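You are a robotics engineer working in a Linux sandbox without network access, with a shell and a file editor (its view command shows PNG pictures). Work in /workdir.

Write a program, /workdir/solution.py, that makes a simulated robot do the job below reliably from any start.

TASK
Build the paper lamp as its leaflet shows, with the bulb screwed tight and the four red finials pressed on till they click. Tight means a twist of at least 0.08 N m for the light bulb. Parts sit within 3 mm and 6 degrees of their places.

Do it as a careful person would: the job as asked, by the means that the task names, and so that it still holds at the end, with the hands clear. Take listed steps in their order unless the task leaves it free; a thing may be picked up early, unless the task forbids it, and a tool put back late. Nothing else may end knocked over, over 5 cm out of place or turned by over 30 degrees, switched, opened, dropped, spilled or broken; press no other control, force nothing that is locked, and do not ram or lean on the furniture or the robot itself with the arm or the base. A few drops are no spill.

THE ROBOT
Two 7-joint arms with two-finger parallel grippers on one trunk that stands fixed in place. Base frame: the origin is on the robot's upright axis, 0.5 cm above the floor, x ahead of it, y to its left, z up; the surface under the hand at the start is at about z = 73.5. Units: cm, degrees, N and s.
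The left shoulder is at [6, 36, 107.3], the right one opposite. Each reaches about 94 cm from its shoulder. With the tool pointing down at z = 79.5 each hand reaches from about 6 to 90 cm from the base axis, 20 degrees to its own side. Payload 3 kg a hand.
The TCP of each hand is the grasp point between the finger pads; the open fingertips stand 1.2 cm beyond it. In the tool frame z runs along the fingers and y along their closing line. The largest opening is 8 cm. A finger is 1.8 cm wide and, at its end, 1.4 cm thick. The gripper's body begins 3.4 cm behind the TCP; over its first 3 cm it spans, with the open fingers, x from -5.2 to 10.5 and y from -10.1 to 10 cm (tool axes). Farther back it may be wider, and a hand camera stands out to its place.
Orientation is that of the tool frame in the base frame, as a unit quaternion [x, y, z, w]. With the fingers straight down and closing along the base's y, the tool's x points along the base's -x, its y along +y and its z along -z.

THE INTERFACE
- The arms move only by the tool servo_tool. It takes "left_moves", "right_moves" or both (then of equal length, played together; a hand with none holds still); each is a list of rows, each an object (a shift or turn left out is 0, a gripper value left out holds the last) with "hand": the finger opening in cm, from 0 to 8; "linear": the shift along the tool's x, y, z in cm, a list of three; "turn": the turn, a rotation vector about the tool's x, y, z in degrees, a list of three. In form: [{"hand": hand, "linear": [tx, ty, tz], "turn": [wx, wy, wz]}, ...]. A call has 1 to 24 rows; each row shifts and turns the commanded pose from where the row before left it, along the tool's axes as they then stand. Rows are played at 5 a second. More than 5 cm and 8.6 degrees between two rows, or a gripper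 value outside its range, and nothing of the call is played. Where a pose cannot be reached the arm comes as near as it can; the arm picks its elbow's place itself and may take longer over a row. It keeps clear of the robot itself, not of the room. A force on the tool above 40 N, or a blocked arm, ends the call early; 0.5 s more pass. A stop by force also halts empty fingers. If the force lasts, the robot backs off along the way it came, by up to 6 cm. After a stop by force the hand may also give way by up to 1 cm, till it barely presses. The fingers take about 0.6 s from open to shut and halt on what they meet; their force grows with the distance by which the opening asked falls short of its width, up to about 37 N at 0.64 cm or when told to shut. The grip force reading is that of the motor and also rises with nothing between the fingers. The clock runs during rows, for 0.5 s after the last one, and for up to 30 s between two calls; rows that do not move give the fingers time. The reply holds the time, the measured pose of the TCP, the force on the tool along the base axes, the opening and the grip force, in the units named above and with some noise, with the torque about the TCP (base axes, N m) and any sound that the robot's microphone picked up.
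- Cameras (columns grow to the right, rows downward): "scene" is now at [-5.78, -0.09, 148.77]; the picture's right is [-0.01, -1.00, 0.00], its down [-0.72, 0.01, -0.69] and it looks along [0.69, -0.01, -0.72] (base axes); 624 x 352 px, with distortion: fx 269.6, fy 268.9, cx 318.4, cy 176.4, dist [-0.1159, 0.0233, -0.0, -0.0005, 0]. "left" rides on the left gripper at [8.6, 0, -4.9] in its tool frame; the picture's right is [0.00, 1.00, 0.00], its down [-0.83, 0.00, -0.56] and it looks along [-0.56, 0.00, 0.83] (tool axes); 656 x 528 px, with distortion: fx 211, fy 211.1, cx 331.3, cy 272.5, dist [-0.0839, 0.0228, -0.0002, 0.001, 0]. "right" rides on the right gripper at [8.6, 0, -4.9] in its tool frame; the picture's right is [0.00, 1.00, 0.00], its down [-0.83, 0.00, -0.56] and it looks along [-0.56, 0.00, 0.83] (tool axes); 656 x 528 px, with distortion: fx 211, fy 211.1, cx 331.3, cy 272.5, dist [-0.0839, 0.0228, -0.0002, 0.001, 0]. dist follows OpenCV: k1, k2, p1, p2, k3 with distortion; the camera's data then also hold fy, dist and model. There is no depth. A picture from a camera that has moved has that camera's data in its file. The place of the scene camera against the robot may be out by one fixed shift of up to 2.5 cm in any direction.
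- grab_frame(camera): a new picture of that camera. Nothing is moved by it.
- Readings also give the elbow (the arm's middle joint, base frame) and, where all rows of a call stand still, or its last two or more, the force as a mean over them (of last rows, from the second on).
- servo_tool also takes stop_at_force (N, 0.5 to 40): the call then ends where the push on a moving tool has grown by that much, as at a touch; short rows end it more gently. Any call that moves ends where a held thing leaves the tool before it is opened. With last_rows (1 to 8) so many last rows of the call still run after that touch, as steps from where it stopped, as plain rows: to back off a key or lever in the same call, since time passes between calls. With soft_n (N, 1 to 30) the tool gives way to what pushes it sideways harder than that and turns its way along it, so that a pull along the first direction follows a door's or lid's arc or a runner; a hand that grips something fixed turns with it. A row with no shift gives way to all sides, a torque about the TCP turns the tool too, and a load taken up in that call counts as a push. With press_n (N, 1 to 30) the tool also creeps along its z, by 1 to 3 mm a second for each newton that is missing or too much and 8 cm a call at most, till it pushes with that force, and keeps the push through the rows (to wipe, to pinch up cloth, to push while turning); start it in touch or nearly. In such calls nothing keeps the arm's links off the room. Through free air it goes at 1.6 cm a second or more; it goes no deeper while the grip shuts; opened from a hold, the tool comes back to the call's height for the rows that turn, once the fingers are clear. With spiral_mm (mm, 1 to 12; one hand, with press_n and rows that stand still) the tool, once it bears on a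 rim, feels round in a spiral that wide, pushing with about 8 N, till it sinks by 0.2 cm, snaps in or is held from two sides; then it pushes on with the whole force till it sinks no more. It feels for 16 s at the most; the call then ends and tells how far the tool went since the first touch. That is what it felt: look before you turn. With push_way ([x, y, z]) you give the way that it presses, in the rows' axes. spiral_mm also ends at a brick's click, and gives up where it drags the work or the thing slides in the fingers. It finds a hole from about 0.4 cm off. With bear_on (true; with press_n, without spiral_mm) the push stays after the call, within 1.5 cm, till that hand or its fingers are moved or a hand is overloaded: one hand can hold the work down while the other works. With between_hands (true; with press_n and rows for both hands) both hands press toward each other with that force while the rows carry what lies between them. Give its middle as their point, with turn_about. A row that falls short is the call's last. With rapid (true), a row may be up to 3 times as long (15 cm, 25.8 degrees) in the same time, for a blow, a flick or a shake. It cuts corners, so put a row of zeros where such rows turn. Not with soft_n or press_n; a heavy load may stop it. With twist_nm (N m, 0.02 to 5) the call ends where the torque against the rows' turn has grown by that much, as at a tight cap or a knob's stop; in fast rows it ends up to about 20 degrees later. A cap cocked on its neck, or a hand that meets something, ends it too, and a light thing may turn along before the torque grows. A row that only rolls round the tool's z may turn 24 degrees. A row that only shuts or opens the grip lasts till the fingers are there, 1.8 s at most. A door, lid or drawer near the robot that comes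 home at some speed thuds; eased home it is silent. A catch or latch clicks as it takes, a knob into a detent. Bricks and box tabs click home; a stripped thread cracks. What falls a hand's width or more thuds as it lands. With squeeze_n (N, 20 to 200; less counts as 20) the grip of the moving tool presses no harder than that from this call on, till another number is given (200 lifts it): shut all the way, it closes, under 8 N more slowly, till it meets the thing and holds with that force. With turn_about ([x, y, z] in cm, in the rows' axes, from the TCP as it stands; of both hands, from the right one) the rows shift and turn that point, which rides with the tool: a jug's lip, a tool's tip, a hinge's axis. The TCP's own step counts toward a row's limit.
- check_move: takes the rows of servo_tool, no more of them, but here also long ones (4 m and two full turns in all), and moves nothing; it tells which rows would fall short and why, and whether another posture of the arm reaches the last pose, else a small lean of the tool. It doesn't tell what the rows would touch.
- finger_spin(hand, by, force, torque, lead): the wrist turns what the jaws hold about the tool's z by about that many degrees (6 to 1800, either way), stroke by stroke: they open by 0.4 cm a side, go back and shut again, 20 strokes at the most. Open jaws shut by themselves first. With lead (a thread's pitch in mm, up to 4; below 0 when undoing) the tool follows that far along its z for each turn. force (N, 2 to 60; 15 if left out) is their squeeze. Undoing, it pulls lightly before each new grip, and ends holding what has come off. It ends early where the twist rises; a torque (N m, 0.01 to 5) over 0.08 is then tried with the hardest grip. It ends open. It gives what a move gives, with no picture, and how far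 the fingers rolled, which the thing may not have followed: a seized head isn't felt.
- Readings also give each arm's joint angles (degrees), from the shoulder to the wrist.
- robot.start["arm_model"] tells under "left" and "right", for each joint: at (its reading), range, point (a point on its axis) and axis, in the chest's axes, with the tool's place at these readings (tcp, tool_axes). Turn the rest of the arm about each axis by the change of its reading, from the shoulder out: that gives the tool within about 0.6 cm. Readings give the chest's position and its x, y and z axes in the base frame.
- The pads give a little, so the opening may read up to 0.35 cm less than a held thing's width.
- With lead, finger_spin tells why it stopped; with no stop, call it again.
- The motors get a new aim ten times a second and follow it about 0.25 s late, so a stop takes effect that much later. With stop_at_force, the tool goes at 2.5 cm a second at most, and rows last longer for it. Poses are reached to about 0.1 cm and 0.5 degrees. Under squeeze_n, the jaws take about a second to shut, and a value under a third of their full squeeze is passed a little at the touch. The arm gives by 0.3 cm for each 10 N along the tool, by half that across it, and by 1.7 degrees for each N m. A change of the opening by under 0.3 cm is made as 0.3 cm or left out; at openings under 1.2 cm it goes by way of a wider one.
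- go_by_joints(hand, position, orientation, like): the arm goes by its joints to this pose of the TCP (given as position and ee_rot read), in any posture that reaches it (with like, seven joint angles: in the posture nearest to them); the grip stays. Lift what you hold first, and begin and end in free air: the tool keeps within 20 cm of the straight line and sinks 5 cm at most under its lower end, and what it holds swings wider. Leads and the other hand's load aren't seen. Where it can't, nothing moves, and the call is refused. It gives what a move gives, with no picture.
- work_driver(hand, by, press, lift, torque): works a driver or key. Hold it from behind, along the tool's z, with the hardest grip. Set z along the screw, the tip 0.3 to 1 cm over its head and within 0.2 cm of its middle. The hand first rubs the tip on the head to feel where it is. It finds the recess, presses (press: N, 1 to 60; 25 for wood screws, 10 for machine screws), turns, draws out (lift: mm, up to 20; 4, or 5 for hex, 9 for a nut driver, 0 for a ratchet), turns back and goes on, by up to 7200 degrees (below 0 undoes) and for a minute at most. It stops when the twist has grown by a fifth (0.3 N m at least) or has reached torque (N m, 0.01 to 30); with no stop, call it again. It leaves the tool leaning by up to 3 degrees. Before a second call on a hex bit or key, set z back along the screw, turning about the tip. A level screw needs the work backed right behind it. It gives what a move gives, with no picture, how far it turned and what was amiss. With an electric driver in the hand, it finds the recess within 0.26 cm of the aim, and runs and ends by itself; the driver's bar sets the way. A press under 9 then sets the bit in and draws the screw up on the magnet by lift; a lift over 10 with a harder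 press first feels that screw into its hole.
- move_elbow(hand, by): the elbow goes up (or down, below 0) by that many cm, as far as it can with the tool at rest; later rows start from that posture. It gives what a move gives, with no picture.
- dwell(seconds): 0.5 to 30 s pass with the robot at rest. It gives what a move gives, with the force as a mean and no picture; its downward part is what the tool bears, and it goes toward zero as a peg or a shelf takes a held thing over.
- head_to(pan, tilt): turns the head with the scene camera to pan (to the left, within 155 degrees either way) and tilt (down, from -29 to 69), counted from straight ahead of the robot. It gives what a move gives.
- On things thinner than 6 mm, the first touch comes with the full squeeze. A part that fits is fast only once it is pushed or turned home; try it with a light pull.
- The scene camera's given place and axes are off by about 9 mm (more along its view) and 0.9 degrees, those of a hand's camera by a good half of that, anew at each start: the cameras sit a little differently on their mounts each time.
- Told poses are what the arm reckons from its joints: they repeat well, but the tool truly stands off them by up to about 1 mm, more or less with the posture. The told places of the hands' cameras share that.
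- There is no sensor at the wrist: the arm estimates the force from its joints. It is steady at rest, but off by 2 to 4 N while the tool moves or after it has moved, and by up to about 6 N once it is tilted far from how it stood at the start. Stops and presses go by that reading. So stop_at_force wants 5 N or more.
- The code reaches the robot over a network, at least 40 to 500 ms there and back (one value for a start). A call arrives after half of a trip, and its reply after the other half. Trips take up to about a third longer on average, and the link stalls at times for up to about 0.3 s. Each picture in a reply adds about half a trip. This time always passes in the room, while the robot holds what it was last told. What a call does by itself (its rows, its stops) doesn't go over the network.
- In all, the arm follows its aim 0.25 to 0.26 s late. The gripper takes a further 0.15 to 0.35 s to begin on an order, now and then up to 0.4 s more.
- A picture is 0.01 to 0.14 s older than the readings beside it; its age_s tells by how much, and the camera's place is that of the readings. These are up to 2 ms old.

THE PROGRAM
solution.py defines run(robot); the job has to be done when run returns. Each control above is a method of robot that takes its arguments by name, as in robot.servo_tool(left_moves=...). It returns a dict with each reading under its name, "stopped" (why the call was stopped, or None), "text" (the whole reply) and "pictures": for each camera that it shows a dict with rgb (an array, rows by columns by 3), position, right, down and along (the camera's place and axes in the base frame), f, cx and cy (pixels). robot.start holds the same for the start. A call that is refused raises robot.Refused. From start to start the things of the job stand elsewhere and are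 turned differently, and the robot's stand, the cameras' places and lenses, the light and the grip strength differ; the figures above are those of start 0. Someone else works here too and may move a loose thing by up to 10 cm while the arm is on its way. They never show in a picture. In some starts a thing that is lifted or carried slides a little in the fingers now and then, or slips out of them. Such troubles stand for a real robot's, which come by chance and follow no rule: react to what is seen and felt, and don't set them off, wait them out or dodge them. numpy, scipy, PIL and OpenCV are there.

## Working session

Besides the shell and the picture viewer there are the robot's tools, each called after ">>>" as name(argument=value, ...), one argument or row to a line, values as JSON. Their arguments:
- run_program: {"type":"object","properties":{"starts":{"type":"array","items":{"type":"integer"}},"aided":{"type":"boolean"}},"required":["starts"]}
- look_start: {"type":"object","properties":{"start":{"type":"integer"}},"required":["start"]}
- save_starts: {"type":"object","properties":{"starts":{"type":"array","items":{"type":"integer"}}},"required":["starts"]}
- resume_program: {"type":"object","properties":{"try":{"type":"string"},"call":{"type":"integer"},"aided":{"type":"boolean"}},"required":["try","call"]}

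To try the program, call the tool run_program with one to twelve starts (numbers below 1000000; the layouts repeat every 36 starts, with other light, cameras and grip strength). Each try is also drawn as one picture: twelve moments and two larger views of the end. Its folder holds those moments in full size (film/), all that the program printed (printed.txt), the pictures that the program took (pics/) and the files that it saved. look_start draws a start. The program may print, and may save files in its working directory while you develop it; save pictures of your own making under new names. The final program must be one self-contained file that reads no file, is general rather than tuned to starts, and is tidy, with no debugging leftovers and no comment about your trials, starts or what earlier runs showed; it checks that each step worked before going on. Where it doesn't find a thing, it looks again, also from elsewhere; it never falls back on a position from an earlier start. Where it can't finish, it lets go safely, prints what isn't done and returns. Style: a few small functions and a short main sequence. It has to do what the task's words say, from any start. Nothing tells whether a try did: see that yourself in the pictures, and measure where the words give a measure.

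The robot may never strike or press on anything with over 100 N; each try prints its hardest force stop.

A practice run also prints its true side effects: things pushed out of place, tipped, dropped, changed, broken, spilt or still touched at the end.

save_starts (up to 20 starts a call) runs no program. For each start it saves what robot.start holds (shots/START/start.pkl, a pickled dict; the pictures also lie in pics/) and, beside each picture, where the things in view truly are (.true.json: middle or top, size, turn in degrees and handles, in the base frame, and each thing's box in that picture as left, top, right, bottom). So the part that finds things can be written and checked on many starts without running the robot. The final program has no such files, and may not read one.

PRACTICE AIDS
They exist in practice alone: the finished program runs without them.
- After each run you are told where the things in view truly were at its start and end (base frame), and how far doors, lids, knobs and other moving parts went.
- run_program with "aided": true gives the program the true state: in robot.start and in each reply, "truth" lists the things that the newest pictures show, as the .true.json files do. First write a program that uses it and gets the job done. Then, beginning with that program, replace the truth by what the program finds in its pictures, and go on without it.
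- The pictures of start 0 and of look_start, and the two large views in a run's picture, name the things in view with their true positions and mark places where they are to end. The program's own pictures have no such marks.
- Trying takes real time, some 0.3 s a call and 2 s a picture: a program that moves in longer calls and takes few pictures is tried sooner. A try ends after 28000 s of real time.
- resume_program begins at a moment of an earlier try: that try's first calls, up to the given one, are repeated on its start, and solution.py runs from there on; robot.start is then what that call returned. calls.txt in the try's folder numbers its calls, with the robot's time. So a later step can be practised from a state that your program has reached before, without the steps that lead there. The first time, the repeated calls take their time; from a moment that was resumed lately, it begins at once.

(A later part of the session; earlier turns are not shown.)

```bash
cd /workdir; cat src/c_plan.py
```

```text
# ---------------------------------------------------------------- planning

CLEAR, HEADROOM = 1.6, 0.8    # room kept beside and under a travelling hand
PLAY = 0.9                    # how much wider than a part the fingers open
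READY = pose(z=-2.8)          # where the fingers come from, and go back to
AWKWARD = 3                   # the extra effort that it is worth moving a part to avoid
OVERLAP = 20                  # how far a hand may go into the other's half of the board


class Relief:
    """The heights of all things but one, to tell where a hand has room."""
    CELL, CORNER, SIZE = 0.2, np.array([0, -90]), np.array([650, 900])

    def __init__(self, world, without=None):
        self.heights = np.full(self.SIZE, world.board.T[2, 3] + TABLE, np.float32)
        self.widened = {}
        boxes = [apply(thing.T, list(product(*box.T)))
                 for thing in world.things if thing is not without for box in thing.shape.boxes]
        for corners in sorted(boxes, key=lambda c: c[:, 2].max()):
            hull = cv2.convexHull(np.stack(self.cells(corners)[::-1], 1))
            cv2.fillConvexPoly(self.heights, hull, corners[:, 2].max())

    def cells(self, points):
        return tuple(np.clip((points[..., i] - self.CORNER[i]) / self.CELL + 0.5, 0, self.SIZE[i] - 1)
                     .astype(np.int32) for i in (0, 1))

    def depth(self, points, margin):
        """How far a set of points has to rise to clear everything within margin of it."""
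        size = 2 * round(margin / self.CELL) + 1
        if size not in self.widened:
            disc = cv2.getStructuringElement(cv2.MORPH_ELLIPSE, (size, size))
            self.widened[size] = cv2.dilate(self.heights, disc)
        return (self.widened[size][self.cells(points)] - points[..., 2]).max(-1)

    def rise(self, arm, T, tips, margin):
        """The same for tool poses T: for the tips (fingers and load), the hand and the forearm."""
        forearm, elbow = arm.forearm(T)
        return np.max([self.depth(apply(T, tips), margin), self.depth(apply(T, HAND_POINTS), 0.2 + 1.1 * margin),
                       self.depth(forearm, 1.2 + 1.5 * margin), self.depth(elbow, CLEAR)], 0)

    def above(self, arm, T, tips, least=0, margin=CLEAR):
        """The tool poses straight over T from which it is safe to travel."""
        return raised(T, np.maximum(self.rise(arm, T, tips, margin) + HEADROOM + 0.05, least))


def route(world, arm, goal):
    """Tool poses from here to straight over the goal, round whatever is in the way."""
    relief, tips = Relief(world, arm.load), arm.tips()
    first, last = (arm.posture(relief.above(arm, T, tips)) for T in (arm.T, goal))
    tries = [np.array([first, last])]
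    for size in np.linspace(2, 30, 400):
        vias = np.array([first, last])
        vias += RANDOM.uniform(0, 1, (2, 1)) ** 3 * (vias[::-1] - vias)
        vias[:, :3] += size * RANDOM.uniform([-1, -0.6, -0.2], [0.2, 0.6, 1], (2, 3))
        vias[:, 3:6] = unit(vias[:, 3:6] - size / 5 * RANDOM.uniform(0, 1, (2, 1)) ** 3 * UP)
        tries.append(np.array([first, *vias, last]))
    rows = lambda path: abs(np.diff(path, axis=0) / [4, 4, 4, 0.14, 0.14, 0.14, 8]).max(1)
    for path in sorted(tries, key=lambda path: rows(path).sum() + len(path)):
        legs = [arm.tool(np.linspace(a, b, 4 * int(n) + 5))
                for a, b, n in zip(path, path[1:], rows(path))]
        if all((arm.strain(leg[1:]) < 1).all() and (relief.rise(arm, leg, tips, CLEAR) < -HEADROOM).all()
               for leg in legs):
            return [legs[0][0]] + [T for leg in legs for T in leg[4::4]]
    raise Trouble(f"the {arm.name} hand has no clear way")


def follow(arm, poses):
    if arm.move(*poses)["stopped"] or norm(arm.T[:3, 3] - poses[-1][:3, 3]) > 1.5:
        raise Trouble(f"the {arm.name} hand was stopped on its way")


def easy_pose(world, arm, T):
    """A pose like T that the arm reaches with ease, clear of the trunk and of all things."""
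    postures = np.tile(arm.posture(T), (500, 1))
    postures[:, :2] += np.linspace(0, 40, 500)[:, None] * unit(RANDOM.normal(size=(500, 2)))
    postures[:, 6] = postures[:, 6].clip(-185, 95)
    poses = Relief(world, arm.load).above(arm, arm.tool(postures), arm.tips())
    easy = (arm.strain(poses) < 0.8) & (apply(poses, [[0, 0, -20]])[:, 0, 0] > 32)
    easy &= arm.side * world.on_board(poses)[:, 1] > -OVERLAP
    if not easy.any():
        raise Trouble(f"the {arm.name} hand has no room there")
    return poses[easy.argmax()]


def straighten(arm):
    """Sets the elbow upright, as the plans have it, where it has drifted aside."""
    position, axis = arm.aim[:3, 3], arm.aim[:3, 2]
    wrist, elbow, inward, _, _ = arm.limb(position, axis)
    if norm(elbow - arm.reading[arm.name + "_elbow"]) > 1.2:
        level, hinge = unit(np.cross(UP, wrist - arm.shoulder)), np.cross(axis, inward)
        swing, twist = arm.side * np.degrees(np.arctan2(
            [level[0], np.cross(level, hinge) @ unit(elbow - wrist)], [level[1], level @ hinge]))
        _, lift, _, fold, _, bend, _ = arm.reading[arm.name + "_joint angles"]
        arm.call("go_by_joints", hand=arm.name, position=position.tolist(),
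                 orientation=Rotation.from_matrix(arm.aim[:3, :3]).as_quat().tolist(),
                 like=[swing, lift, 0, fold, twist, bend, arm.posture(arm.aim)[6]])


def go(world, arm, goal):
    poses = route(world, arm, goal)
    for stretch in np.array_split(poses, len(poses) // 8 + 1):
        follow(arm, stretch)
        straighten(arm)


def park(world, arm):
    """Takes a hand to its end of the board."""
    go(world, arm, easy_pose(world, arm, world.board.T @ pose(-2, 42 * arm.side, 32, 90 * arm.side) @ DOWN))
    arm.parked = True


def travel(world, arm, goal):
    """Takes the hand to the clear place over the goal, with the other hand out of its way."""
    for other in world.arms:
        if other is not arm and not other.parked:
            park(world, other)
    arm.parked = False
    go(world, arm, goal)


def overlook(world, arm, T):
    travel(world, arm, easy_pose(world, arm, T @ DOWN))
    return arm.look()


def efforts(world, part, places, grasps):
    """How awkward it is to hold the part, by arm, place and grasp; infinite where it cannot be."""
    relief, body, shut = Relief(world, part), part.shape.cloud(1.5), fingers(0.01).cloud(1)
    opened = shut + np.sign(shut) * [0, 0.5, 0] * (part.width(grasps) + PLAY)[:, None, None]
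    costs = np.full((2, len(places), len(grasps)), np.inf)
    for (a, arm), (p, place) in product(enumerate(world.arms), enumerate(places)):
        T = place.T @ grasps
        some = np.flatnonzero((T[:, 2, 2] < -0.45) & (abs(T[:, 2, 1]) < 0.45) & (arm.strain(T) < 1)
                              & (arm.side * world.on_board(place.T)[1] > -OVERLAP))
        some = some[relief.rise(arm, T[some], opened[some], 0) < -0.1]
        T, ready, tips = T[some], T[some] @ READY, opened[some]
        lift = relief.depth(apply(place.T, body), CLEAR) + HEADROOM
        strain = np.maximum(arm.strain(relief.above(arm, T, tips, lift)), arm.strain(relief.above(arm, ready, tips)))
        cost = 6 * (1 + T[:, 2, 2]) + 4 * abs(T[:, 2, 1]) + 2 * strain.clip(0) ** 4
        cost += sum(1.5 * (relief.rise(arm, T, tips, margin) > -0.1) for margin in (0.2, 0.4, 0.8))
        costs[a, p, some] = np.where((relief.rise(arm, ready, tips, 0) < 0) & (strain < 0.96), cost, np.inf)
    return costs + 0.3 * abs(grasps[:, :3, 3]).sum(1) + 8 * grasps[:, 2, 1] ** 2


def easiest(world, part, holds):
    """The hand and the hold that come at a standing part with the most ease."""
    holds = np.array(holds)
    costs = efforts(world, part, [part], holds)[:, 0]
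    costs += [abs(arm.posture(part.T @ holds)[:, 6] + 45) / 200 + arm.parked for arm in world.arms]
    if np.isinf(costs.min()):
        raise Trouble(f"no hand can get over the {part.name}")
    a, h = np.unravel_index(costs.argmin(), costs.shape)
    return world.arms[a], holds[h]


def usable_grasps(part):
    """The grasps that keep the part off the gripper's body, after the one that it is held in."""
    grasps = np.array(GRASPS[part.name])
    inside = apply(inv(grasps), part.shape.cloud(0.8))
    hits = np.any([((inside > low) & (inside < high)).all(2).any(1) for low, high in HAND.boxes], 0)
    return np.array([inv(part.local)] * part.held + list(grasps[~hits]))


def vacant(world, place, part):
    return all(norm(thing.middle - place.middle) > 1.8 for thing in world.named(part.name) if thing is not part)


def seats(world, part):
    """The free seats for a part, the farthest first; each is a list of equivalent places."""
    places = [[Thing(part.name, T, world.plinth) for T in seat] for seat in part.kind.seats]
    return sorted((seat for seat in places if vacant(world, seat[0], part)), key=lambda seat: -seat[0].T[0, 3])


def holders(world, part):
    """The free holes and slots that hold a post or a panel upright, whichever way round."""
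    if part.name not in RACKS:
        return []
    poses = [(T, world.board) for T in RACKS[part.name]] + [(seat[0], world.plinth) for seat in part.kind.seats]
    turns = QUARTERS if part.name == "post" else QUARTERS[::2]
    places = [Thing(part.name, T @ turn, base) for (T, base), turn in product(poses, turns)]
    return [place for place in places if vacant(world, place, part)]


def open_places(world, part, room, count):
    """Some places on the board where the part can lie with room all round."""
    relief, poses = Relief(world, part), []
    for yaw, turn in product(ROUND, QUARTERS):
        T = np.tile(pose(yaw=yaw) @ part.kind.lying @ turn, (1000, 1, 1))
        T[:, :2, 3] += RANDOM.uniform([-14, -35], [14, 35], (1000, 2))
        under = apply(T, part.shape.cloud(2)) * [1, 1, 0]
        free = relief.depth(apply(world.board.T, under), room) < 0.1
        poses += list(T[free & (abs(under) <= [16.5, 38, 0]).all((1, 2))])
    return [Thing(part.name, T, world.board) for T in RANDOM.permutation(poses)[:count]]


def rests(world, part):
    """Places where the part can be put down, to be taken up in another way or by the other hand."""
    return holders(world, part) + (open_places(world, part, 2, 70) if part.name != "panel" else [])


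Step = namedtuple("Step", "arm part grasp place")


def first_step(world, part, goals, stops):
    """The first step of the easiest way to one of the goals, direct or by the stops, if there is any."""
    places, grasps = [part] + stops + goals, usable_grasps(part)
    first = grasps[:1] if part.held else grasps[efforts(world, part, [part], grasps).min((0, 1)) < np.inf]
    if not len(first):
        return None
    grasps = grasps if stops else first
    costs = efforts(world, part, places, grasps)
    if part.held:
        costs[:, 0] = np.inf
        costs[world.arms.index(part.base), 0, 0] = 0
    hops = np.array([(costs[:, [i]] + costs).min((0, 2)) for i in range(1 + len(stops))]) + 8
    hops += [5 * (not place.upright) for place in places]
    togo = np.array([0 if place in goals else np.inf for place in places])
    for _ in range(2):
        togo[1:len(hops)] = (hops[1:] + togo).min(1)
    p = np.argmin(hops[0] + togo)
    a, g = np.unravel_index(np.argmin(costs[:, 0] + costs[:, p]), costs[:, 0].shape)
    return Step(world.arms[a], part, grasps[g], places[p]) if p else None


def seating_step(world, parts):
    """The next step in filling the farthest free seat. A part that is seated only moves to a farther one."""
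    parts = sorted(parts, key=lambda part: (part.seated, norm((part.middle - world.plinth.middle)[:2])))
    for rank, relay, part in product(range(4), (False, True), parts):
        for seat in seats(world, part)[rank:rank + 1]:
            if not part.seated or (seat[0].T[0, 3] > part.T[0, 3] and not relay):
                if step := first_step(world, part, seat, rests(world, part) if relay else []):
                    return step


def rescue_step(world):
    """Moves a finial that the finished lamp would shut in, as soon as a hand can get at it."""
    later = copy(world)
    later.things = [thing for thing in world.things if not thing.kind or thing.name == "finial"]
    later.things += [Thing(name, seat[0], world.plinth) for name in KINDS for seat in KINDS[name].seats]
    for part in world.named("finial"):
        effort = lambda when, places: efforts(when, part, places, np.array(GRASPS["finial"])).min((0, 2))
        if not part.seated and effort(later, [part]) > effort(world, [part]) + AWKWARD:
            places = open_places(world, part, 3, 50)
            places = [place for place, cost in zip(places, effort(later, places)) if cost < AWKWARD / 2]
            if step := first_step(world, part, places, []):
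                return step


def clearing_step(world, part):
    """Lays down the post that is most in the way to a part."""
    distance = lambda thing: norm(apply(thing.T, thing.shape.cloud(2)) - part.middle, axis=1).min()
    for post in sorted(world.named("post"), key=distance):
        if post is not part and post.upright and not post.seated and distance(post) < 20:
            places = [place for place in open_places(world, post, 1.2, 2000) if distance(place) > 6]
            if step := first_step(world, post, places, []):
                return step
```

```bash
cd /workdir; cat src/d_see.py src/e_find.py
```

```text
# ---------------------------------------------------------------- seeing

class View:
    def __init__(self, arm, picture):
        self.arm, self.tool, self.picture = arm, arm.T, picture
        self.own_boxes = HAND.boxes + [box + [[-0.3], [0.3]] for box in fingers(arm.width).boxes]
        self.rgb = cv2.GaussianBlur(np.float32(picture["rgb"]), (0, 0), 0.7)
        slope = (cv2.Sobel(self.rgb, -1, 1, 0) + 1j * cv2.Sobel(self.rgb, -1, 0, 1)) / 8
        doubled = (slope ** 2).sum(2)
        doubled /= np.sqrt(abs(doubled) + 1e-6)
        self.edges = np.dstack([doubled.real, doubled.imag]) / (2 + 1.5 * np.percentile(abs(doubled), 25))

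    @property
    def T(self):
        return self.tool @ self.arm.mount

    def pixels(self, points):
        x, y, z = np.moveaxis(apply(inv(self.T), points), -1, 0)
        x, y = (x / z.clip(0.1)).clip(-3, 3), (y / z.clip(0.1)).clip(-3, 3)
        k1, k2, p1, p2, _ = self.picture["dist"]
        r = x * x + y * y
        bend = 1 + k1 * r + k2 * r * r + 2 * p1 * y + 2 * p2 * x
        return np.stack([self.picture["f"] * (x * bend + p2 * r) + self.picture["cx"],
                         self.picture["fy"] * (y * bend + p1 * r) + self.picture["cy"]], -1)

    def sees(self, points, things):
        """Which points are in the picture and hidden by none of the things, nor by the hand."""
        pixels = self.pixels(points)
        seen = ((pixels > 4) & (pixels < np.array(self.rgb.shape[1::-1]) - 5)).all(1)
        for T, boxes in [(self.tool, self.own_boxes)] + [(t.T, t.shape.boxes) for t in things]:
            eye = apply(inv(T), self.T[None, :3, 3]).T
            rays = apply(inv(T), points[seen]).T.copy() - eye + 1e-9
            clear, reach, skin = True, 1 / rays, 0.4 / norm(rays, axis=0)
            for low, high in boxes:
                a, b = (low[:, None] + 0.03 - eye) * reach, (high[:, None] - 0.03 - eye) * reach
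                enter, leave = np.minimum(a, b).max(0), np.maximum(a, b).min(0)
                clear = clear & ((enter > leave) | (leave < 0) | (np.minimum(leave, enter + skin) > 1))
            seen[seen] = clear
        return seen

    def contours(self, group, things):
        """Points of the group at which the picture should show an edge, its normals, and weights.

        Edges that run close beside others blur into them and count for little.
        """
        found = []
        for thing in group:
            skin = thing.shape.skin
            sight = unit(skin[:, :3] - apply(inv(thing.T), self.T[None, :3, 3]))
            rim = abs(dot(sight, skin[:, 3:])) < 0.05
            lines = np.r_[thing.shape.edges,
                          np.c_[skin[rim, :3], np.cross(sight[rim], skin[rim, 3:]), np.ones(rim.sum())]]
            found.append(np.c_[apply(thing.T, lines[:, :3]), lines[:, 3:6] @ thing.T[:3, :3].T, lines[:, 6]])
        lines = np.concatenate(found)
        points, ways, weights = np.split(lines[self.sees(lines[:, :3], things)], [3, 6], 1)
        pixels = self.pixels(points)
        normals = unit(self.pixels(points + 0.01 * ways) - pixels)[:, ::-1] * [1, -1]
        pairs = i, j = KDTree(pixels).query_pairs(4.5, output_type="ndarray").T
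        beside = norm(np.cross(points[i] - points[j], ways[i]), axis=1) > 0.3
        weights[pairs[:, beside & (abs(dot(normals[i], normals[j])) > 0.85)]] *= 0.1
        some = np.unique(pixels // 3 @ [1, 1000], return_index=True)[1]
        return points[some], normals[some], weights[some]

    def profiles(self, points, normals):
        """How strong an edge runs across each normal, at each of the OFFSETS from its point."""
        places = np.float32(self.pixels(points)[:, None] + OFFSETS[:, None] * normals[:, None])
        edges = cv2.remap(self.edges, places, None, cv2.INTER_CUBIC) if len(points) else places
        return dot(edges, np.c_[normals ** 2 @ [1, -1], 2 * normals.prod(1)][:, None]).clip(0)

    def colours(self, points):
        return cv2.remap(self.rgb, np.float32(self.pixels(points)), None, cv2.INTER_LINEAR)


def coloured(name, rgb):
    """Which of these colours such a thing may have."""
    red, green, blue = np.moveaxis(np.log(rgb + 3), -1, 0)
    return COLOURS[name](red - green, blue - green) if name in COLOURS else blue - red < 0.08


COLOURS = dict(board=lambda red, blue: blue - red > 0.1,
               bulb=lambda red, blue: (abs(red) < 0.13) & (blue > -0.22) & (blue - red < 0.13),
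               finial=lambda red, blue: red > 0.62,
               leaflet=lambda red, blue: red < 0.62)
OFFSETS = np.arange(-24, 24.1, 0.5)    # pixels


def peaks(profiles):
    """The edges in the profiles: how sure each is (0 to 1), and its exact offset."""
    before, after = np.roll(profiles, 1, 1), np.roll(profiles, -1, 1)
    sure = profiles ** 4 / (profiles ** 4 + 1) * ((profiles >= before) & (profiles > after))
    sure[:, [0, -1]] = 0
    before, after = np.roll(profiles, 2, 1), np.roll(profiles, -2, 1)
    return sure, OFFSETS + (0.5 * (after - before) / (2 * profiles - before - after).clip(1e-3)).clip(-1, 1)


def coarse_change(slopes, sure):
    """Tries random changes, ever closer round the best, for the one that meets the most edges."""
    some = RANDOM.permutation(len(slopes))[:600]
    slopes, sure, best = slopes[some], sure[some], np.zeros((1, slopes.shape[1]))
    for scale in (1.2, 0.5, 0.25, 0.12, 0.06):
        tries = np.r_[best, RANDOM.choice(best, 1500) + RANDOM.normal(0, scale, (1500, slopes.shape[1]))]
        width = 1.5 + 0.4 * scale * np.median(norm(slopes, axis=1))
        near = np.max([np.roll(sure, k, 1) * np.exp(-(k / width) ** 2) for k in range(-12, 13)], 0)
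        index = (2 * (tries @ slopes.T - OFFSETS[0]) + 0.5).clip(0, len(OFFSETS) - 1).astype(int)
        score = near[np.arange(len(near)), index].mean(1) - 0.004 * dot(tries, tries)
        best = tries[np.argsort(-score)[:12]]
    return best[0]


def fine_change(slopes, sure, offsets, expected, so_far):
    """Least squares on the edges nearest to those expected, and how many points lie on an edge."""
    rows = np.arange(len(slopes))
    for window in (2, 2, 1.5, 1.2, 1, 1):
        weights = sure / (1 + ((offsets - expected[:, None]) / window) ** 2) ** 2
        nearest = weights.argmax(1)
        weighted = slopes.T * weights[rows, nearest]
        change = np.linalg.solve(weighted @ slopes + np.eye(len(so_far)),
                                 weighted @ offsets[rows, nearest] - so_far)
        expected = slopes @ change
    return change, weights[rows, nearest].sum()


def fit(world, thing, views, spread, mount_spread=(0,) * 6, focus=None, hidden=0):
    """Moves a thing, with what rides on it, onto the edges in the views; tells how well they agree.

    The spread says how far x, y, z, yaw, pitch and roll may be off. With a mount spread, the place
    of the views' camera on its hand is corrected as well. Edges near a focus count the most.
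    The less there is to be seen of the thing, the nearer the result comes to `hidden`.
    """
    group = [thing] + [t for t in world.things if t.base is thing]
    spreads, so_far, arm = np.r_[spread, mount_spread], np.zeros(12), views[0].arm
    about = lambda frame, change: frame @ pose(*change) @ inv(frame)
    pivot = thing.pivot()
    hiding = [t for t in world.things if t is not thing] + [thing] * bool(len(thing.shape.edges))
    for turn in range(3):
        seen = []
        for view in views:
            points, normals, weights = view.contours(group, hiding)
            nudges = np.array([about(view.T, -d[6:]) @ about(pivot, d[:6]) for d in np.diag(spreads) / 100])
            slopes = 100 * dot(view.pixels(apply(nudges, points)) - view.pixels(points), normals).T
            if focus is not None:
                weights = weights * 5 / (1 + norm(points - focus, axis=1, keepdims=True) ** 2 / 25) ** 2
            if len(points) > 5:
                sure, offsets = peaks(view.profiles(points, normals))
                seen.append((slopes, sure * weights, offsets, weights))
        if not seen:
            return hidden
        together = [np.concatenate(column) for column in zip(*seen)]
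        expected = [0 * slopes[:, 0] if turn else slopes @ coarse_change(slopes, sure / weights.mean())
                    for slopes, sure, _, weights in (seen if any(mount_spread) else [together])]
        change, hits = fine_change(*together[:3], np.concatenate(expected), so_far)
        so_far += change
        thing.put(about(pivot, change[:6] * spread) @ thing.T, thing.base)
        arm.mount = arm.mount @ pose(*change[6:] * mount_spread)
    return (hits + 8 * hidden) / (together[3].sum() + 8)


def match(world, thing, views, spread):
    """Fits a thing, and tells from 0 to 1 how well both its edges and its colour agree."""
    agreement = fit(world, thing, views, spread)
    core, others = apply(thing.T, thing.shape.core), [t for t in world.things if t is not thing]
    right = np.concatenate([coloured(thing.name, view.colours(core[None]))[0, view.sees(core, others)]
                            for view in views])
    return agreement * (right.sum() + 0.5) / (len(right) + 0.5)


def best_match(world, thing, guesses, views, spread):
    """Fits from each guess and keeps the best result that is not in another thing's place."""
    results = [(0, thing.T)]
    for T in guesses:
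        thing.put(T, thing.base)
        results.append((match(world, thing, views, spread) * vacant(world, thing, thing), thing.T))
    score, T = max(results, key=lambda result: result[0])
    thing.put(T, thing.base)
    return score


def sightings(world, thing, views, yaws):
    """Poses on the work surface at which the views show the thing's colour and outline, best first."""
    cell, lying = 0.4, thing.kind.lying if thing.kind else pose()
    boxes = [apply(lying, list(product(*box.T))) for box in thing.shape.boxes]
    grid = np.dstack(np.mgrid[-40:40:cell, -64:64:cell])
    points = apply(world.board.T, np.dstack([grid, np.full(grid.shape[:2], np.mean(boxes, (0, 1))[2])]))
    region = np.ones(grid.shape[:2], bool)
    if thing is not world.board:
        region = (abs(grid - [4, 0]) < [23, 52]).all(2)
        region &= Relief(world, thing).depth(points[:, :, None], 0.2) < 0
    votes, counts = np.zeros((2, *region.shape), np.float32)
    others = [t for t in world.things if t not in (thing, world.board) and t.base is not thing]
    for view in views:
        seen = region.copy()
        seen[region] = view.sees(points[region], others)
        votes += seen * (2.0 * coloured(thing.name, view.colours(points)) - 1)
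        counts += seen
    if thing.name not in COLOURS:    # wood is as brown as the table round the board
        votes *= (abs(grid) < [17, 38]).all(2)
    scores = np.array([cv2.filter2D(votes / (counts + 0.5), -1, footprint(boxes, yaw, cell),
                                    borderType=cv2.BORDER_CONSTANT) for yaw in yaws])
    best, turn, found = scores.max(0), scores.argmax(0), []
    while best.max() > 0.4 * scores.max() > 0 and len(found) < 4:
        at = np.unravel_index(best.argmax(), best.shape)
        z = 0 if thing is world.board or (abs(grid[at]) < (17.3, 38.3)).all() else TABLE
        found.append(world.board.T @ pose(*grid[at], z, yaws[turn[at]]) @ lying)
        best[norm(grid - grid[at], axis=2) < np.abs(boxes).max()] = 0
    return found


def novelties(world, part, view):
    """Maps of what the other things do not explain: the part's colour, and edges of eight directions."""
    others = [thing for thing in world.things if thing is not part]
    known, patterned = np.zeros((2, *view.rgb.shape[:2]), np.uint8)
    known[tuple(np.int32(view.pixels(view.contours(others, others)[0])).T[::-1])] = 1
    for thing in others:
        if thing.name in ("panel", "leaflet", part.name):
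            cv2.fillConvexPoly(patterned, cv2.convexHull(np.int32(view.pixels(apply(thing.T, thing.shape.cloud(4))))), 1)
    edges = (norm(view.edges, axis=2) > 1.5) & (cv2.dilate(known, np.ones((7, 7))) + patterned == 0)
    distances = [cv2.distanceTransform(np.uint8(~edges | (unit(view.edges) @ way < 0.85)), cv2.DIST_L2, 3)
                 for way in circle(1, count=8)]
    return cv2.blur(np.where(patterned, 0.3, coloured(part.name, view.rgb)), (9, 9)), np.dstack(distances)


def likeness(view, maps, T, marks, core, blur):
    """How well a shape's marks (point, direction) and its core, at poses T, meet a view's novelties."""
    at = lambda pixels: tuple(np.int32(pixels[..., 1 - i]).clip(0, view.rgb.shape[i] - 1) for i in (0, 1))
    pixels = view.pixels(apply(T, marks[:, :3]))
    ways = (view.pixels(apply(T, marks[:, :3] + 0.1 * marks[:, 3:6])) - pixels) @ [1j, -1]
    distances = maps[1][*at(pixels), np.int32(np.angle(ways ** 2) * 4 / np.pi + 8.5) % 8]
    return maps[0][at(view.pixels(apply(T, core)))].mean(-1), (1 / (1 + (distances / blur) ** 2)).mean(-1)


def tumbles(world, part, views):
    """Poses of a fallen part, resting on whatever is there: random tries, ever closer round the best."""
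    shape, middle, relief = part.shape, part.kind.middle * UP, Relief(world, part)
    marks = RANDOM.choice(shape.edges if len(shape.edges) else shape.skin, 30)[:, :6] - [*middle, 0, 0, 0]
    maps, best = [novelties(world, part, view) for view in views], np.tile(pose(*part.middle), (200, 1, 1))
    for size in (10, 6, 3, 2, 1.5, 1, 0.6, 0.3):
        T = np.tile(best[np.arange(200) % 130], (120, 1, 1, 1))
        turns = Rotation.from_rotvec(RANDOM.normal(0, size / 6, (119 * 200, 3))).as_matrix()
        T[1:, :, :3, :3] @= turns.reshape(119, 200, 3, 3)
        T[1:, :, :2, 3] += RANDOM.normal(0, size, (119, 200, 2))
        T = raised(T, relief.depth(apply(T, marks[:, :3]), 0))
        colour, outline = np.mean([likeness(view, found, T, marks, shape.core - middle, 2 + 4 * min(size, 3))
                                   for view, found in zip(views, maps)], 0)
        score = colour * outline ** bool(len(shape.edges))
        best = T[score.argmax(0), range(200)][np.argsort(-score.max(0))]
    ends = apply(best, [[0, 0, 2], [0, 0, -2]]).reshape(200, 6)
    return [T for i, T in enumerate(best) if (norm(ends[:i] - ends[i], axis=1) > 1.5).all()][:10]


def footprint(boxes, yaw, cell):
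    """A filter for the top view of the boxes: it adds up to 1 within them, and to -0.5 round them."""
    corners = apply(pose(yaw=yaw), boxes)[..., 1::-1] / cell
    half = int(abs(corners).max()) + 6
    inside = np.zeros((2 * half + 1,) * 2, np.float32)
    for box in corners:
        cv2.fillConvexPoly(inside, cv2.convexHull(np.int32(box + half + 0.5)), 1)
    around = cv2.dilate(inside, np.ones((9, 9))) - cv2.dilate(inside, np.ones((3, 3)))
    return inside / inside.sum() - 0.5 * around / around.sum()


# ---------------------------------------------------------------- finding

SEEN, FOUND = 0.33, 0.52    # the least match of a thing that is where expected, and of one that was lost

# How far x, y, z, yaw, pitch and roll may be off: at first sight, when seen before, and in the hand.
ROUGH = dict(plinth=(1, 1, 0.3, 4, 0, 0), frame=(1, 1, 0.1, 4, 0, 0), bulb=(0.6, 0.6, 0.4, 12, 6, 0),
             finial=(0.4, 0.4, 0.2, 0, 0, 0), post=(0.15, 0.15, 0.05, 2, 0, 0),
             panel=(0.3, 0.1, 0.05, 1, 0, 2), board=(1, 1, 0.8, 1.5, 0, 0))
CLOSE = dict(ROUGH, plinth=(0.3, 0.3, 0.02, 2, 0, 0), frame=(0.3, 0.3, 0.02, 2, 0, 0),
             bulb=(0.3, 0.3, 0.03, 6, 1, 0), finial=(0.3, 0.3, 0.02, 0, 0, 0),
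             board=(0.2, 0.2, 0.02, 0.3, 0, 0))
HELD = dict(bulb=(0.015, 0.03, 0.015, 0.3, 0.5, 0.3), post=(0.1, 0.05, 0.3, 0.3, 2, 0.5),
            panel=(0.05, 0.03, 0.3, 0.3, 2, 0.5), frame=(0.3, 0.1, 0.2, 1.5, 3, 2),
            finial=(0.015, 0.03, 0.015, 0, 0.3, 0.3))
SLID, FALLEN = (0.4, 0.05, 0.6, 1, 4, 1), (0.4, 0.4, 0.3, 6, 6, 6)


def locate(world, thing, views):
    """Tells how well the views show the thing: where it was, in a holder, or on the work surface."""
    guesses = [thing.T] + sightings(world, thing, views, ROUND if thing.name != "finial" else [0])
    if thing is world.plinth:
        guesses += [T @ pose(yaw=a) for T in guesses[1:2] for a in range(-30, 60, 15)]
    guesses += [place.T for place in holders(world, thing)]
    return best_match(world, thing, guesses, views, ROUGH[thing.name])


def locate_fallen(world, part, views):
    """The same for a part that may also have fallen anyhow."""
    plain, T = locate(world, part, views), part.T
    turns = [pose(0, 0, 0, yaw, flip) @ pose(z=-part.kind.middle) for yaw in (0, 30, 60) for flip in (0, 180)]
    fallen = best_match(world, part, [T] + [a @ b for a, b in product(tumbles(world, part, views[-4:]), turns)],
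                        views, FALLEN)
    if fallen < plain + 0.05:
        part.put(T)
    if part.name in ("panel", "frame") and part.T[2, 2] < 0:    # these are alike either way up
        part.put(part.T @ pose(z=2 * part.kind.middle, pitch=180))
    if part.name == "post":
        face_grooves(world, part, views)
    return max(plain, fallen)


def search(world, thing):
    """Looks for a thing from all sides of ever more places, beginning where it was last."""
    last, views = thing.T, []
    x, y, _ = world.on_board(pose(*thing.middle))
    for x, y in [(x, y)] + sorted(product((-8, 12), (-32, 0, 32)), key=lambda spot: np.hypot(spot[0] - x, spot[1] - y)):
        arm = max(world.arms, key=lambda arm: arm.side * y - 10 * arm.parked)
        views += [overlook(world, arm, world.board.T @ pose(x, y, 18, yaw * arm.side)) for yaw in (-90, 0, 90, 180)]
        thing.put(last)
        if (locate_fallen if thing.kind else locate)(world, thing, views) > FOUND - 0.005 * len(views):
            thing.lost = False
            return
    thing.put(last)
    raise Trouble(f"a {thing.name} is nowhere to be seen")


def calibrate(world, arm):
    """Looks at the plinth from all sides, which shows how the camera sits on the hand."""
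    x, y, z = world.plinth.T[:3, 3]
    s = arm.side
    tour = [world.board.T @ pose(2, 25 * s, 27), pose(x - 6, y + 14 * s, z + 22, roll=-30 * s),
            pose(x - 4, y + 3 * s, z + 23, 90 * s), pose(x - 14, y + 2 * s, z + 19, pitch=-20),
            pose(x - 2, y + 5 * s, z + 24, -90 * s), pose(x - 8, y + 3 * s, z + 22, 180, 25),
            world.board.T @ pose(12, 30 * s, 26, 180)]
    views = [overlook(world, arm, T) for T in tour]
    if fit(world, world.plinth, views, (0.5, 0.5, 0.5, 1, 0, 0), (0.4, 0.4, 0.6, 0.5, 0.5, 0.5)) < SEEN:
        raise Trouble("the views of the plinth do not agree")
    return views


def face_grooves(world, post, views):
    """Turns a post's pose so that its grooves lie where the views show dark stripes and notches."""
    marks = [(1.2, z) for z in range(4, 16, 2)] + [(0.88, 16.4), (0.98, 16.4)]
    marks = np.array([[(x, y, z) for x, z in marks] for y in (0, -0.8, 0.8)])
    darkness = np.zeros(4)
    for (face, turn), view in product(enumerate(QUARTERS), views):
        x, y, z = sight = ((inv(post.T @ turn) @ view.T)[:3, 3] - marks[0]).T
        points = apply(post.T @ turn, marks)
        seen = view.sees(points[0], world.things) & np.where(marks[0, :, 2] < 16, x > 1.2 * abs(y), z > 4)
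        light = np.log(view.colours(points) + 3).mean(2)
        darkness[face] += (light[1:].min(0) - light[0] - 0.2).clip(-0.2, 0.3) @ (seen / norm(sight, axis=0) ** 3)
    post.put(post.T @ QUARTERS[np.argmax(darkness + np.roll(darkness, -1))], post.base)


def survey(world):
    """Finds the board, the plinth, the leaflet and all parts."""
    board, views = world.board, []
    for arm in world.arms:
        follow(arm, [raised(arm.T, 112 - arm.T[2, 3]), pose(50, 20 * arm.side, 112) @ DOWN])
        views.append(arm.look())
    guesses = sightings(world, board, views, range(-40, 41, 2))
    if not guesses:
        raise Trouble("the work board is not in sight")
    board.put(guesses[0])
    fit(world, board, views, ROUGH["board"])
    leaflet = Thing("leaflet", pose())
    guesses = [board.T @ pose(21, y, TABLE, pitch=-63) for y in range(-10, 11, 5)]
    best_match(world, leaflet, guesses, views, (2, 2.5, 0, 6, 0, 0))
    world.things.append(leaflet)
    if locate(world, world.plinth, views) < SEEN:
        search(world, world.plinth)
    world.things.append(world.plinth)
    views = [view for arm in reversed(world.arms) for view in calibrate(world, arm)]
    fit(world, board, views, (0.5, 0.5, 0.5, 1, 0, 0))
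    fit(world, leaflet, views, (0.7, 0.7, 0.5, 1, 0, 0))
    for part in world.named("post") + world.named("panel"):
        fit(world, part, views, ROUGH[part.name])
        if part.name == "post":
            face_grooves(world, part, views)
    for name in ["frame", "bulb"] + 4 * ["finial"]:
        part = Thing(name, board.T)
        if locate(world, part, views) < SEEN:
            search(world, part)
        world.things.append(part)
```

```bash
cd /workdir; cat src/f_handle.py
```

```text
# ---------------------------------------------------------------- handling

def refit(world, thing, views, spread, focus=None):
    """Corrects a thing's pose, unless the views show that it is not there; tells which."""
    before = thing.local
    there = fit(world, thing, views, spread, focus=focus, hidden=0.7) > SEEN
    if not there:
        thing.local = before
    return there


def confirm(world, thing, views):
    """Measures a thing anew. If it is gone or has moved much, the step has to be planned again."""
    before = thing.middle
    thing.lost = not refit(world, thing, views, CLOSE[thing.name])
    if thing.lost or norm(thing.middle - before) > 0.8:
        raise Trouble(f"the {thing.name} is not where it was")


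def sits_fast(world, arm, views):
    """Measures what a hand holds, which is alike in all its views; tells if it has not slid."""
    views = [copy(view) for view in views]
    for view in views:
        view.tool = arm.T
    part = arm.load
    usual, T = fit(world, part, views, HELD[part.name], hidden=0.7), part.T
    slid = [arm.T @ pose(z=z, pitch=angle) @ part.local for z in (0, 1) for angle in range(-48, 49, 8)]
    if usual < 0.55 and best_match(world, part, slid, views, SLID) > max(usual + 0.15, SEEN):
        return False
    part.put(T, arm)
    return True


def reach(world, arm, part, grasp, opening):
    """Brings the fingers to a part, looking at it on the way."""
    arm.grip(opening)
    travel(world, arm, part.T @ grasp @ READY)
    confirm(world, part, [arm.look()])
    follow(arm, [part.T @ grasp @ READY])
    confirm(world, part, [arm.look()])
    T = part.T @ grasp
    if arm.move(T @ READY, T, step=0.4, stop_at_force=7)["stopped"]:
        withdraw(world, arm)
        raise Trouble(f"the fingers met something by the {part.name}")


def withdraw(world, arm):
    follow(arm, [arm.aim @ READY, Relief(world).above(arm, arm.aim @ READY, arm.tips())])


def seize(arm, part, grasp):
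    arm.grip(0, part.kind.squeeze)
    miss = inv(arm.T) @ part.T @ grasp    # the jaws centre the part, but only across themselves
    part.put(arm.T @ pose(miss[0, 3], 0, miss[2, 3], pitch=turn_of(miss)[1]) @ inv(grasp), arm)
    arm.load, arm.opening, part.done = part, float(part.width(grasp)), False
    arm.check_load()


def pick(world, arm, part, grasp):
    reach(world, arm, part, grasp, part.width(grasp) + PLAY)
    seize(arm, part, grasp)
    follow(arm, [Relief(world, part).above(arm, arm.aim, arm.tips(), 2)])


def take_aim(world, arm, place, depth, views):
    """Measures the held part and the way into its place, from both sides and from straight above."""
    relief, T = Relief(world, arm.load), raised(place.T @ inv(arm.load.local), depth + 3)
    for side in (3, -3, 0):
        spot = relief.above(arm, T @ pose(y=side), arm.tips())
        if not side or arm.strain(spot) < 0.96:
            go(world, arm, spot)
            views.append(arm.look())
    sits_fast(world, arm, views)
    confirm(world, place.base, views)
    refit(world, place.base, views, (0.1, 0.1, 0.05, 0.3, 0, 0), focus=raised(place.T, depth)[:3, 3])


def insert(world, arm, place):
    """Lowers the held part into its place, each time a little aside if it meets a rim; tells if it is in."""
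    part = arm.load
    depth = part.kind.depth if place.seated else 1.6
    gap = lambda: part.T[2, 3] - place.T[2, 3]
    views = [arm.look()]
    sits_fast(world, arm, views)
    travel(world, arm, place.T @ inv(part.local))
    for attempt in range(12):
        take_aim(world, arm, place, depth, [] if attempt else views)
        nudge = pose(yaw=137.5 * attempt)[:3, 0] * 0.11 * attempt ** 0.5
        T = pose(*nudge) @ place.T @ inv(part.local)
        follow(arm, [raised(T, depth + 2), raised(T, depth + 0.6)])
        for height, step, force in (depth - 0.5, 0.1, 5), (0.3, 0.4, 8), (-0.3, 0.1, 6):
            if arm.move(raised(T, height), step=step, stop_at_force=force)["stopped"] or gap() > height + 0.3:
                break
        if gap() < min(0.65, 0.62 * depth) and sits_fast(world, arm, [arm.look()]):
            return True
        follow(arm, [raised(T, depth + 1)])
    return False


def release(world, arm, place):
    part, arm.load = arm.load, None
    arm.grip(arm.width + PLAY)
    part.put(place.T)
    withdraw(world, arm)
    part.lost = not refit(world, part, [arm.look()], CLOSE[part.name])


def put_down(world, arm):
    """Frees a hand: puts its part in a safe place, or else sets it down where it is."""
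    part = arm.load
    step = first_step(world, part, [place for place in rests(world, part) if not place.seated], [])
    if step and insert(world, arm, step.place):
        return release(world, arm, step.place)
    arm.move(raised(arm.aim, -30), step=0.4, stop_at_force=6)
    release(world, arm, part)


def transfer(world, step):
    arm, part, grasp, place = step
    world.sounds.clear()
    if not part.held:
        pick(world, arm, part, grasp)
    if not insert(world, arm, place):
        put_down(world, arm)
        raise Trouble(f"the {part.name} does not go in")
    release(world, arm, place)


def screw_tight(world, bulb):
    """Takes the bulb from straight above and turns it till it resists."""
    arm, hold = easiest(world, bulb, grasps([pose(z=4.75)], ROUND, [0]))
    reach(world, arm, bulb, hold, bulb.kind.width + PLAY)
    for _ in range(5):
        if stop := arm.call("finger_spin", hand=arm.name, by=720, force=15, torque=0.13, lead=2.8)["stopped"]:
            break
    arm.grip(bulb.kind.width + PLAY)
    withdraw(world, arm)
    if "torque" not in str(stop):
        raise Trouble("the bulb does not get tight")
    bulb.local = pose(z=3.7)
    world.plinth.lost = not refit(world, world.plinth, [arm.look()], CLOSE["plinth"])


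def press_home(world, finial):
    """Presses a finial down with the shut fingers, ever harder, till it has clicked."""
    arm, hold = easiest(world, finial, grasps([pose(z=1.4)], ROUND, (-15, 0, 15), [3.1]))
    reach(world, arm, finial, hold, 0)
    start = arm.aim
    for force in (15, 25, 34):
        arm.move(raised(start, -4.5), step=0.19, stop_at_force=force)
        follow(arm, [start])
        if world.sounds & {"snap", "click"}:
            settle(world, finial)
            finial.local = raised(finial.local, -0.2)
            return withdraw(world, arm)
    finial.lost = True
    raise Trouble("a finial does not click")


# ---------------------------------------------------------------- the job

FASTEN = dict(bulb=screw_tight, finial=press_home)


def settle(world, part):
    """Tells whether a part stands in a seat; if so, it rides on the plinth from now on."""
    for place in sum(seats(world, part), []):
        miss = inv(place.T) @ part.T
        if not part.held and norm(miss[:3, 3]) < 0.8 and norm(turn_of(miss) / [8, 8, 20]) < 1:
            part.put(place.T, world.plinth)
    return part.seated


def advance(world, parts):
    """Takes one step toward having these parts built in."""
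    for thing in world.things:
        if thing.lost:
            search(world, thing)
    for part in parts:
        if settle(world, part):
            if part.name in FASTEN:
                FASTEN[part.name](world, part)
            part.done = True
            return
    for arm in world.arms:
        if arm.load:
            step = arm.load in parts and seating_step(world, [arm.load])
            return transfer(world, step) if step else put_down(world, arm)
    movable = [part for part in world.named(parts[0].name) if part in parts or part.name in RACKS]
    step = (rescue_step(world) or seating_step(world, [part for part in parts if not part.upright])
            or seating_step(world, [part for part in movable if part.upright]) or clearing_step(world, parts[0]))
    if not step:
        parts[0].lost = True
        raise Trouble(f"no hand can bring a {parts[0].name} to its seat")
    transfer(world, step)


def install(world, name):
    """Builds in all parts of a kind; after a mishap it looks and plans anew."""
    mishaps = 0
    for _ in range(40):
        parts = [part for part in world.named(name) if not part.done]
        if not parts:
            return
        try:
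            advance(world, parts)
        except Trouble as trouble:
            mishaps += 1
            if mishaps > 10:
                raise
            print(f"Trying again: {trouble}.")
    raise Trouble(f"a {name} takes too many steps")


def clear_hands(world):
    for arm in world.arms:
        try:
            if arm.load:
                put_down(world, arm)
            park(world, arm)
        except Trouble as trouble:
            print(f"The {arm.name} hand is not clear: {trouble}.")


def run(robot):
    world, to_do = World(robot), list(KINDS)
    try:
        survey(world)
        for name in KINDS:
            install(world, name)
            to_do.remove(name)
        print("The lamp is built.")
    except Trouble as trouble:
        print(f"Stopping: {trouble}. Not done: {', '.join(to_do)}.")
    clear_hands(world)
```

```bash
cd /workdir; cat dev/tail.py dev/build.py dev/t_drop.py dev/t_p.py dev/lg.sh dev/pt.sh; cat dev/ev.py
```

```text
# ======================= development logging (not part of the program)
import pickle as _pk, traceback as _tb, time as _time
np.set_printoptions(precision=2, suppress=True, linewidth=220)
_L=open('log.txt','w');_F=[];_S={};_G=dict(n=0,pics=0,w=None,clock=0)
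def _log(*a): print(f"[{_G['n']}]",*a,file=_L,flush=True)
def _xyz(T): return np.r_[T[:3,3],Rotation.from_matrix(T[:3,:3]).as_euler('ZYX',degrees=True)]
class _Robot:
    def __init__(s,r): s.r=r;s.start=dict(r.start);s.Refused=r.Refused
    def __getattr__(s,name):
        def f(**k):
            if _G['w'] and _G['w'].plinth in _G['w'].things:_S[_G['n']]=_state(_G['w'])
            rep=getattr(s.r,name)(**k);_G['n']+=1;_G['clock']=rep.get('clock',_G['clock'])
            if name=='grab_frame':
                p=rep['pictures'][k['camera']];p['id']=_G['n'];cv2.imwrite(f"v{_G['n']}.jpg",np.asarray(p['rgb'])[...,::-1],[cv2.IMWRITE_JPEG_QUALITY,98,cv2.IMWRITE_JPEG_SAMPLING_FACTOR,0x111111])
                if 'truth' in rep:_S[('truth',_G['n'])]=rep['truth']
            else:
                h=k.get('hand') or ('left' if 'left_moves' in k else 'right')
                extra={a:b for a,b in rep.items() if not a.startswith(('left','right','chest','head','stopped')) and a not in('text','pictures','clock','truth','stopped')}
                _log(name[:5],h[0],f"t{_G['clock']:.0f}",len(k.get(h+'_moves',[])),k.get('stop_at_force',''),rep.get(h+'_position'),'F',rep.get(h+'_contact_force'),'w',rep.get(h+'_grip_width'),'j3',rep.get(h+'_joint angles',[0]*3)[2],(rep.get('stopped') or '').replace('stopped in ','').replace('the force on the tool changed by as much','F').replace(' hand)',')')[:28],extra or '',f"gap{_G['st'].part.T[2,3]-_G['st'].place.T[2,3]:.2f}" if k.get('stop_at_force') and 'st' in _G and _G['st'].part.held else '')
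            return rep
        return f
def _state(w):
    ix=lambda b:None if b is None else b.name if isinstance(b,Arm) else w.things.index(b)
    return dict(things=[(t.name,t.local.copy(),ix(t.base),(t.lost,t.done)) for t in w.things],arms=[{k:v for k,v in vars(a).items() if k in('mount','told_mount','opening','parked')} for a in w.arms])
_fit=fit
def fit(world,thing,views,spread,*a,**k):
    T0=thing.T.copy();P=thing.pivot();others=[(t.name,t.T.copy(),t.base is thing) for t in world.things if t is not thing]
    vs=[dict(pic={x:y for x,y in v.picture.items() if x!='rgb'},T=v.tool,w=v.width,cam=v.arm.name,mount=v.arm.mount) for v in views]
    r=_fit(world,thing,views,spread,*a,**k)
    _F.append(dict(name=thing.name,T0=T0,T=thing.T.copy(),spread=spread,held=isinstance(thing.base,Arm),others=others,views=vs,r=r))
    _log(f'   fit#{len(_F)-1}',thing.name,'held'*isinstance(thing.base,Arm),len(views),f'{r:.2f}',_xyz(inv(P)@thing.T@inv(T0)@P))
    return r
_vi=View.__init__
def _v2(s,arm,p): _vi(s,arm,p);s.width=arm.width
View.__init__=_v2
_transfer=transfer
def transfer(world,st):
    _S[_G['n']]=_state(world);ln=lambda T:round(np.degrees(np.arccos(min(1,-T[2,2]))))
    m=f"{st.part.name[:4]}@{_G['n']}{st.arm.name[0]}{ln(st.part.T@st.grasp)}/{ln(st.place.T@st.grasp)}"+'*'*(not st.place.seated);_G['st']=st
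    _log('=====',m,world.on_board(st.part.T),'->',world.on_board(st.place.T),'grasp',_xyz(st.grasp@DOWN).round(1))
    _transfer(world,st)
_survey=survey
def survey(w):
    _G['w']=w
    if not _RESUME: return _survey(w)
    n,S=_pk.loads(_RESUME);_G['n']+=n
    w.things=[Thing(a,b) for a,b,_,_ in S['things']];A={a.name:a for a in w.arms}
    for t,(_,_,b,seat) in zip(w.things,S['things']): t.base=None if b is None else A.get(b) or w.things[b];t.lost,t.done=seat if isinstance(seat,tuple) else (False,seat is not None)
    w.board,w.plinth=w.named('board')[0],w.named('plinth')[0]
    for a,d in zip(w.arms,S['arms']): vars(a).update(d);a.load=next((t for t in w.things if t.base is a),None)
class Trouble(Exception):
    def __init__(s,m): super().__init__(m);_log('TROUBLE',m,[f.name for f in _tb.extract_stack()[-6:-1]])
_run=run
def run(robot):
    r=_Robot(robot);t0=_time.process_time()
    if _RESUME: r.start['pictures']={h:r.grab_frame(camera=h)['pictures'][h] for h in('left','right')}
    try: _run(r)
    except Exception as e: _log(_tb.format_exc());print('\nEXC',repr(e)[:200],[f'{f.name}:{f.lineno}' for f in _tb.extract_tb(e.__traceback__)][-4:])
    print(f"END calls {_G['n']} clock {_G['clock']:.0f} cpu {_time.process_time()-t0:.0f}")
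    _pk.dump((_F,_S),open('dump.pkl','wb'))
import sys,glob,pickle
s=''.join(open(f).read() for f in sorted(glob.glob('/workdir/src/[a-z]_*.py')))
if sys.argv[1:]!=['final']:
    R=None;a=sys.argv[1:]
    ex=[x for x in a if x.endswith('.py')];a=[x for x in a if x not in ex]
    if a:
        n=int(a[1]);R=pickle.dumps((n,pickle.load(open(f'/workdir/runs/{a[0]}/dump.pkl','rb'))[1][n]))
    s+=open('/workdir/dev/tail.py').read()+f'\n_RESUME={R!r}\n'+''.join(open(x).read() for x in ex)
open('/workdir/solution.py','w').write(s)
compile(s,'s','exec')

# ---- practice harness: lets parts fall from the own fingers, to test the recovery
_D=dict(rng=None,due=False,count={},P=_DROPS)
_tr2=transfer
def transfer(world,st):
    if _D['rng'] is None:_D['rng']=np.random.default_rng(int(abs(world.plinth.T[:3,3].sum())*1e4))
    _D['due']=_D['rng'].random()<_D['P'].get(st.part.name,0) and not _D['count'].get(id(st.part));_D['world']=world
    _tr2(world,st)
_go=go
def go(world,arm,goal):
    if not(arm.load and _D['due']):return _go(world,arm,goal)
    _D['due']=False;_D['count'][id(arm.load)]=1;P=route(world,arm,goal);k=_D['rng'].integers(1,len(P)+1)
    if k>2:follow(arm,P[:k-2])
    rows=[]
    for i,T in enumerate((P+P[-1:]*3)[max(k-2,0):k+2]):
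        c=inv(arm.aim)@T;f=min(1,4.8/(norm(c[:3,3])+1e-6),8.3/(norm(turn_of(c))+1e-6));arm.aim=between(arm.aim,T,f)
        rows.append(dict(linear=(f*c[:3,3]).tolist(),turn=(f*turn_of(c)).tolist(),**(dict(hand=min(8,arm.opening+.7)) if i else {})))
    arm.robot.servo_tool(**{arm.name+'_moves':rows});_log('DROP',arm.load.name,world.on_board(arm.load.T));print('DROP',end=' ')
    arm.call('servo_tool',**{arm.name+'_moves':[dict(hand=0.)]})
_search=search
def search(world,thing):
    try:_search(world,thing)
    finally:
        tr=[t for k in list(_S)[::-1] if isinstance(k,tuple) and k[1]>_G['n']-9 for t in _S[k] if thing.name in t['name']]
        c=apply(thing.T,[[0,0,dict(finial=1.25,post=9.45,panel=7.45,frame=.7,bulb=3.29,plinth=2.58,board=0)[thing.name]]])[0]
        t=min(tr,key=lambda t:norm(t['centre']-c)) if tr else None
        _log('SEARCHED',thing.name,'LOST'*thing.lost,world.on_board(pose(*c)),f'tilt{np.degrees(np.arccos(thing.T[2,2].clip(-1,1))):.0f}',t and f"err {norm(t['centre']-c):.1f} true tilt {t['tilt']}")
_lf=locate_fallen
def locate_fallen(world,part,views):
    n=len(_F);r=_lf(world,part,views);del _F[n+1:];_log('LOCATE',f'#{n}',part.name,len(views),f'{r:.2f}');return r
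_adv=advance
def advance(world,parts):
    try:_adv(world,parts)
    except Trouble as e:
        if 'no hand can bring' in str(e) or 'nowhere' in str(e):
            for t in world.things:
                if t.lost:t.lost=False;t.done=True;_log('GIVEUP',t.name);print('GIVEUP',end=' ')
        else:raise
_print=print
def print(*a,**k):
    if not str(a[0]).startswith('Trying'):_print(*a,**k)
    else:_print('!',end=' ')
_DROPS=dict(bulb=.6,post=.5,frame=.6,finial=.5)
# lg.sh RUN FROM [TO] [grep]
awk -v a=$2 -v b=${3:-99999} '{n=$1;gsub(/[][]/,"",n)} n+0>=a && n+0<=b' /workdir/runs/$1*/log.txt | sed 's/servo //; s/  */ /g; s/\[ /[/g; s/ \]/]/g; s/, / /g; s/-0\. /0 /g; s/\b0\. /0 /g; s/\b0\.\([0-9]\)/.\1/g' | grep -E "${4:-.}" | cut -c1-170
# pt.sh LIST1 LIST2 [kinds]
export OMP_NUM_THREADS=1 OPENBLAS_NUM_THREADS=1
cd /workdir/dev; python3 plantest.py "$1" $3 > p1.txt 2>&1 & python3 plantest.py "$2" $3 > p2.txt 2>&1; wait; cat p1.txt p2.txt | sed 's/array//g; s/ |/|/g' | cut -c1-260
"""ev.py RUN [start...]: notable events of a batch"""
import sys,glob,re
for d in sorted(glob.glob(f'/workdir/runs/{sys.argv[1]}_*'),key=lambda d:int(d.split('start')[1])):
    s=d.split('start')[1]
    if sys.argv[2:] and s not in sys.argv[2:]:continue
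    o=[];cur=None;n=0
    def flush():
        if n>1:o.append(f'{cur}x{n}')
    for l in open(d+'/log.txt'):
        c=l.split()[0] if l.strip() else ''
        if '=====' in l: flush();cur=l.split()[2];n=0
        if re.search(r'servo . t\d+ \d+ 5 \[',l):n+=1
        m=re.search(r"'heard': '([^']*)'",l)
        if m:o.append(f'{c}{m[1]}' if m[1]!='snap' else 'snap'+l.split()[5].split('[')[0])
        m=re.search(r'(\w+) leant on something, up to (\d+)',l)
        if m:o.append(f'{c}LEANT {m[1]}{m[2]}')
        if 'TROUBLE' in l or 'SEARCHED' in l or 'GIVEUP' in l:o.append('\n   '+re.sub(r' +',' ',l.strip().split("['")[0]))
        m=re.search(r'j3 \S+ (.*)',l)
        if m and m[1].strip() and 'F as' not in m[1] and not m[1].strip().startswith(('{','gap')) and 'twist' not in m[1]:o.append(f'{c}{m[1][:30]}')
        m=re.search(r'fit#(\d+) (\w+) (held)? ?(\d+) ([\d.]+) \[(.*)\]',l)
        if m and cur and (m[3] or int(m[4])==1 or m[2]=='plinth'):
            v=[abs(float(x)) for x in m[6].split()]
            if (float(m[5])<.4 or m[3] and (max(v[:3])>.35 or max(v[3:])>6)) and (not o or not o[-1].startswith(c)):o.append(f"{c}#{m[1]}{m[2][:3]}{'H'*bool(m[3])}{m[5][1:]}"+(f"({max(v[:3]):.1f},{max(v[3:]):.0f})" if m[3] else ''))
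    flush();print(s+':',*o)
```

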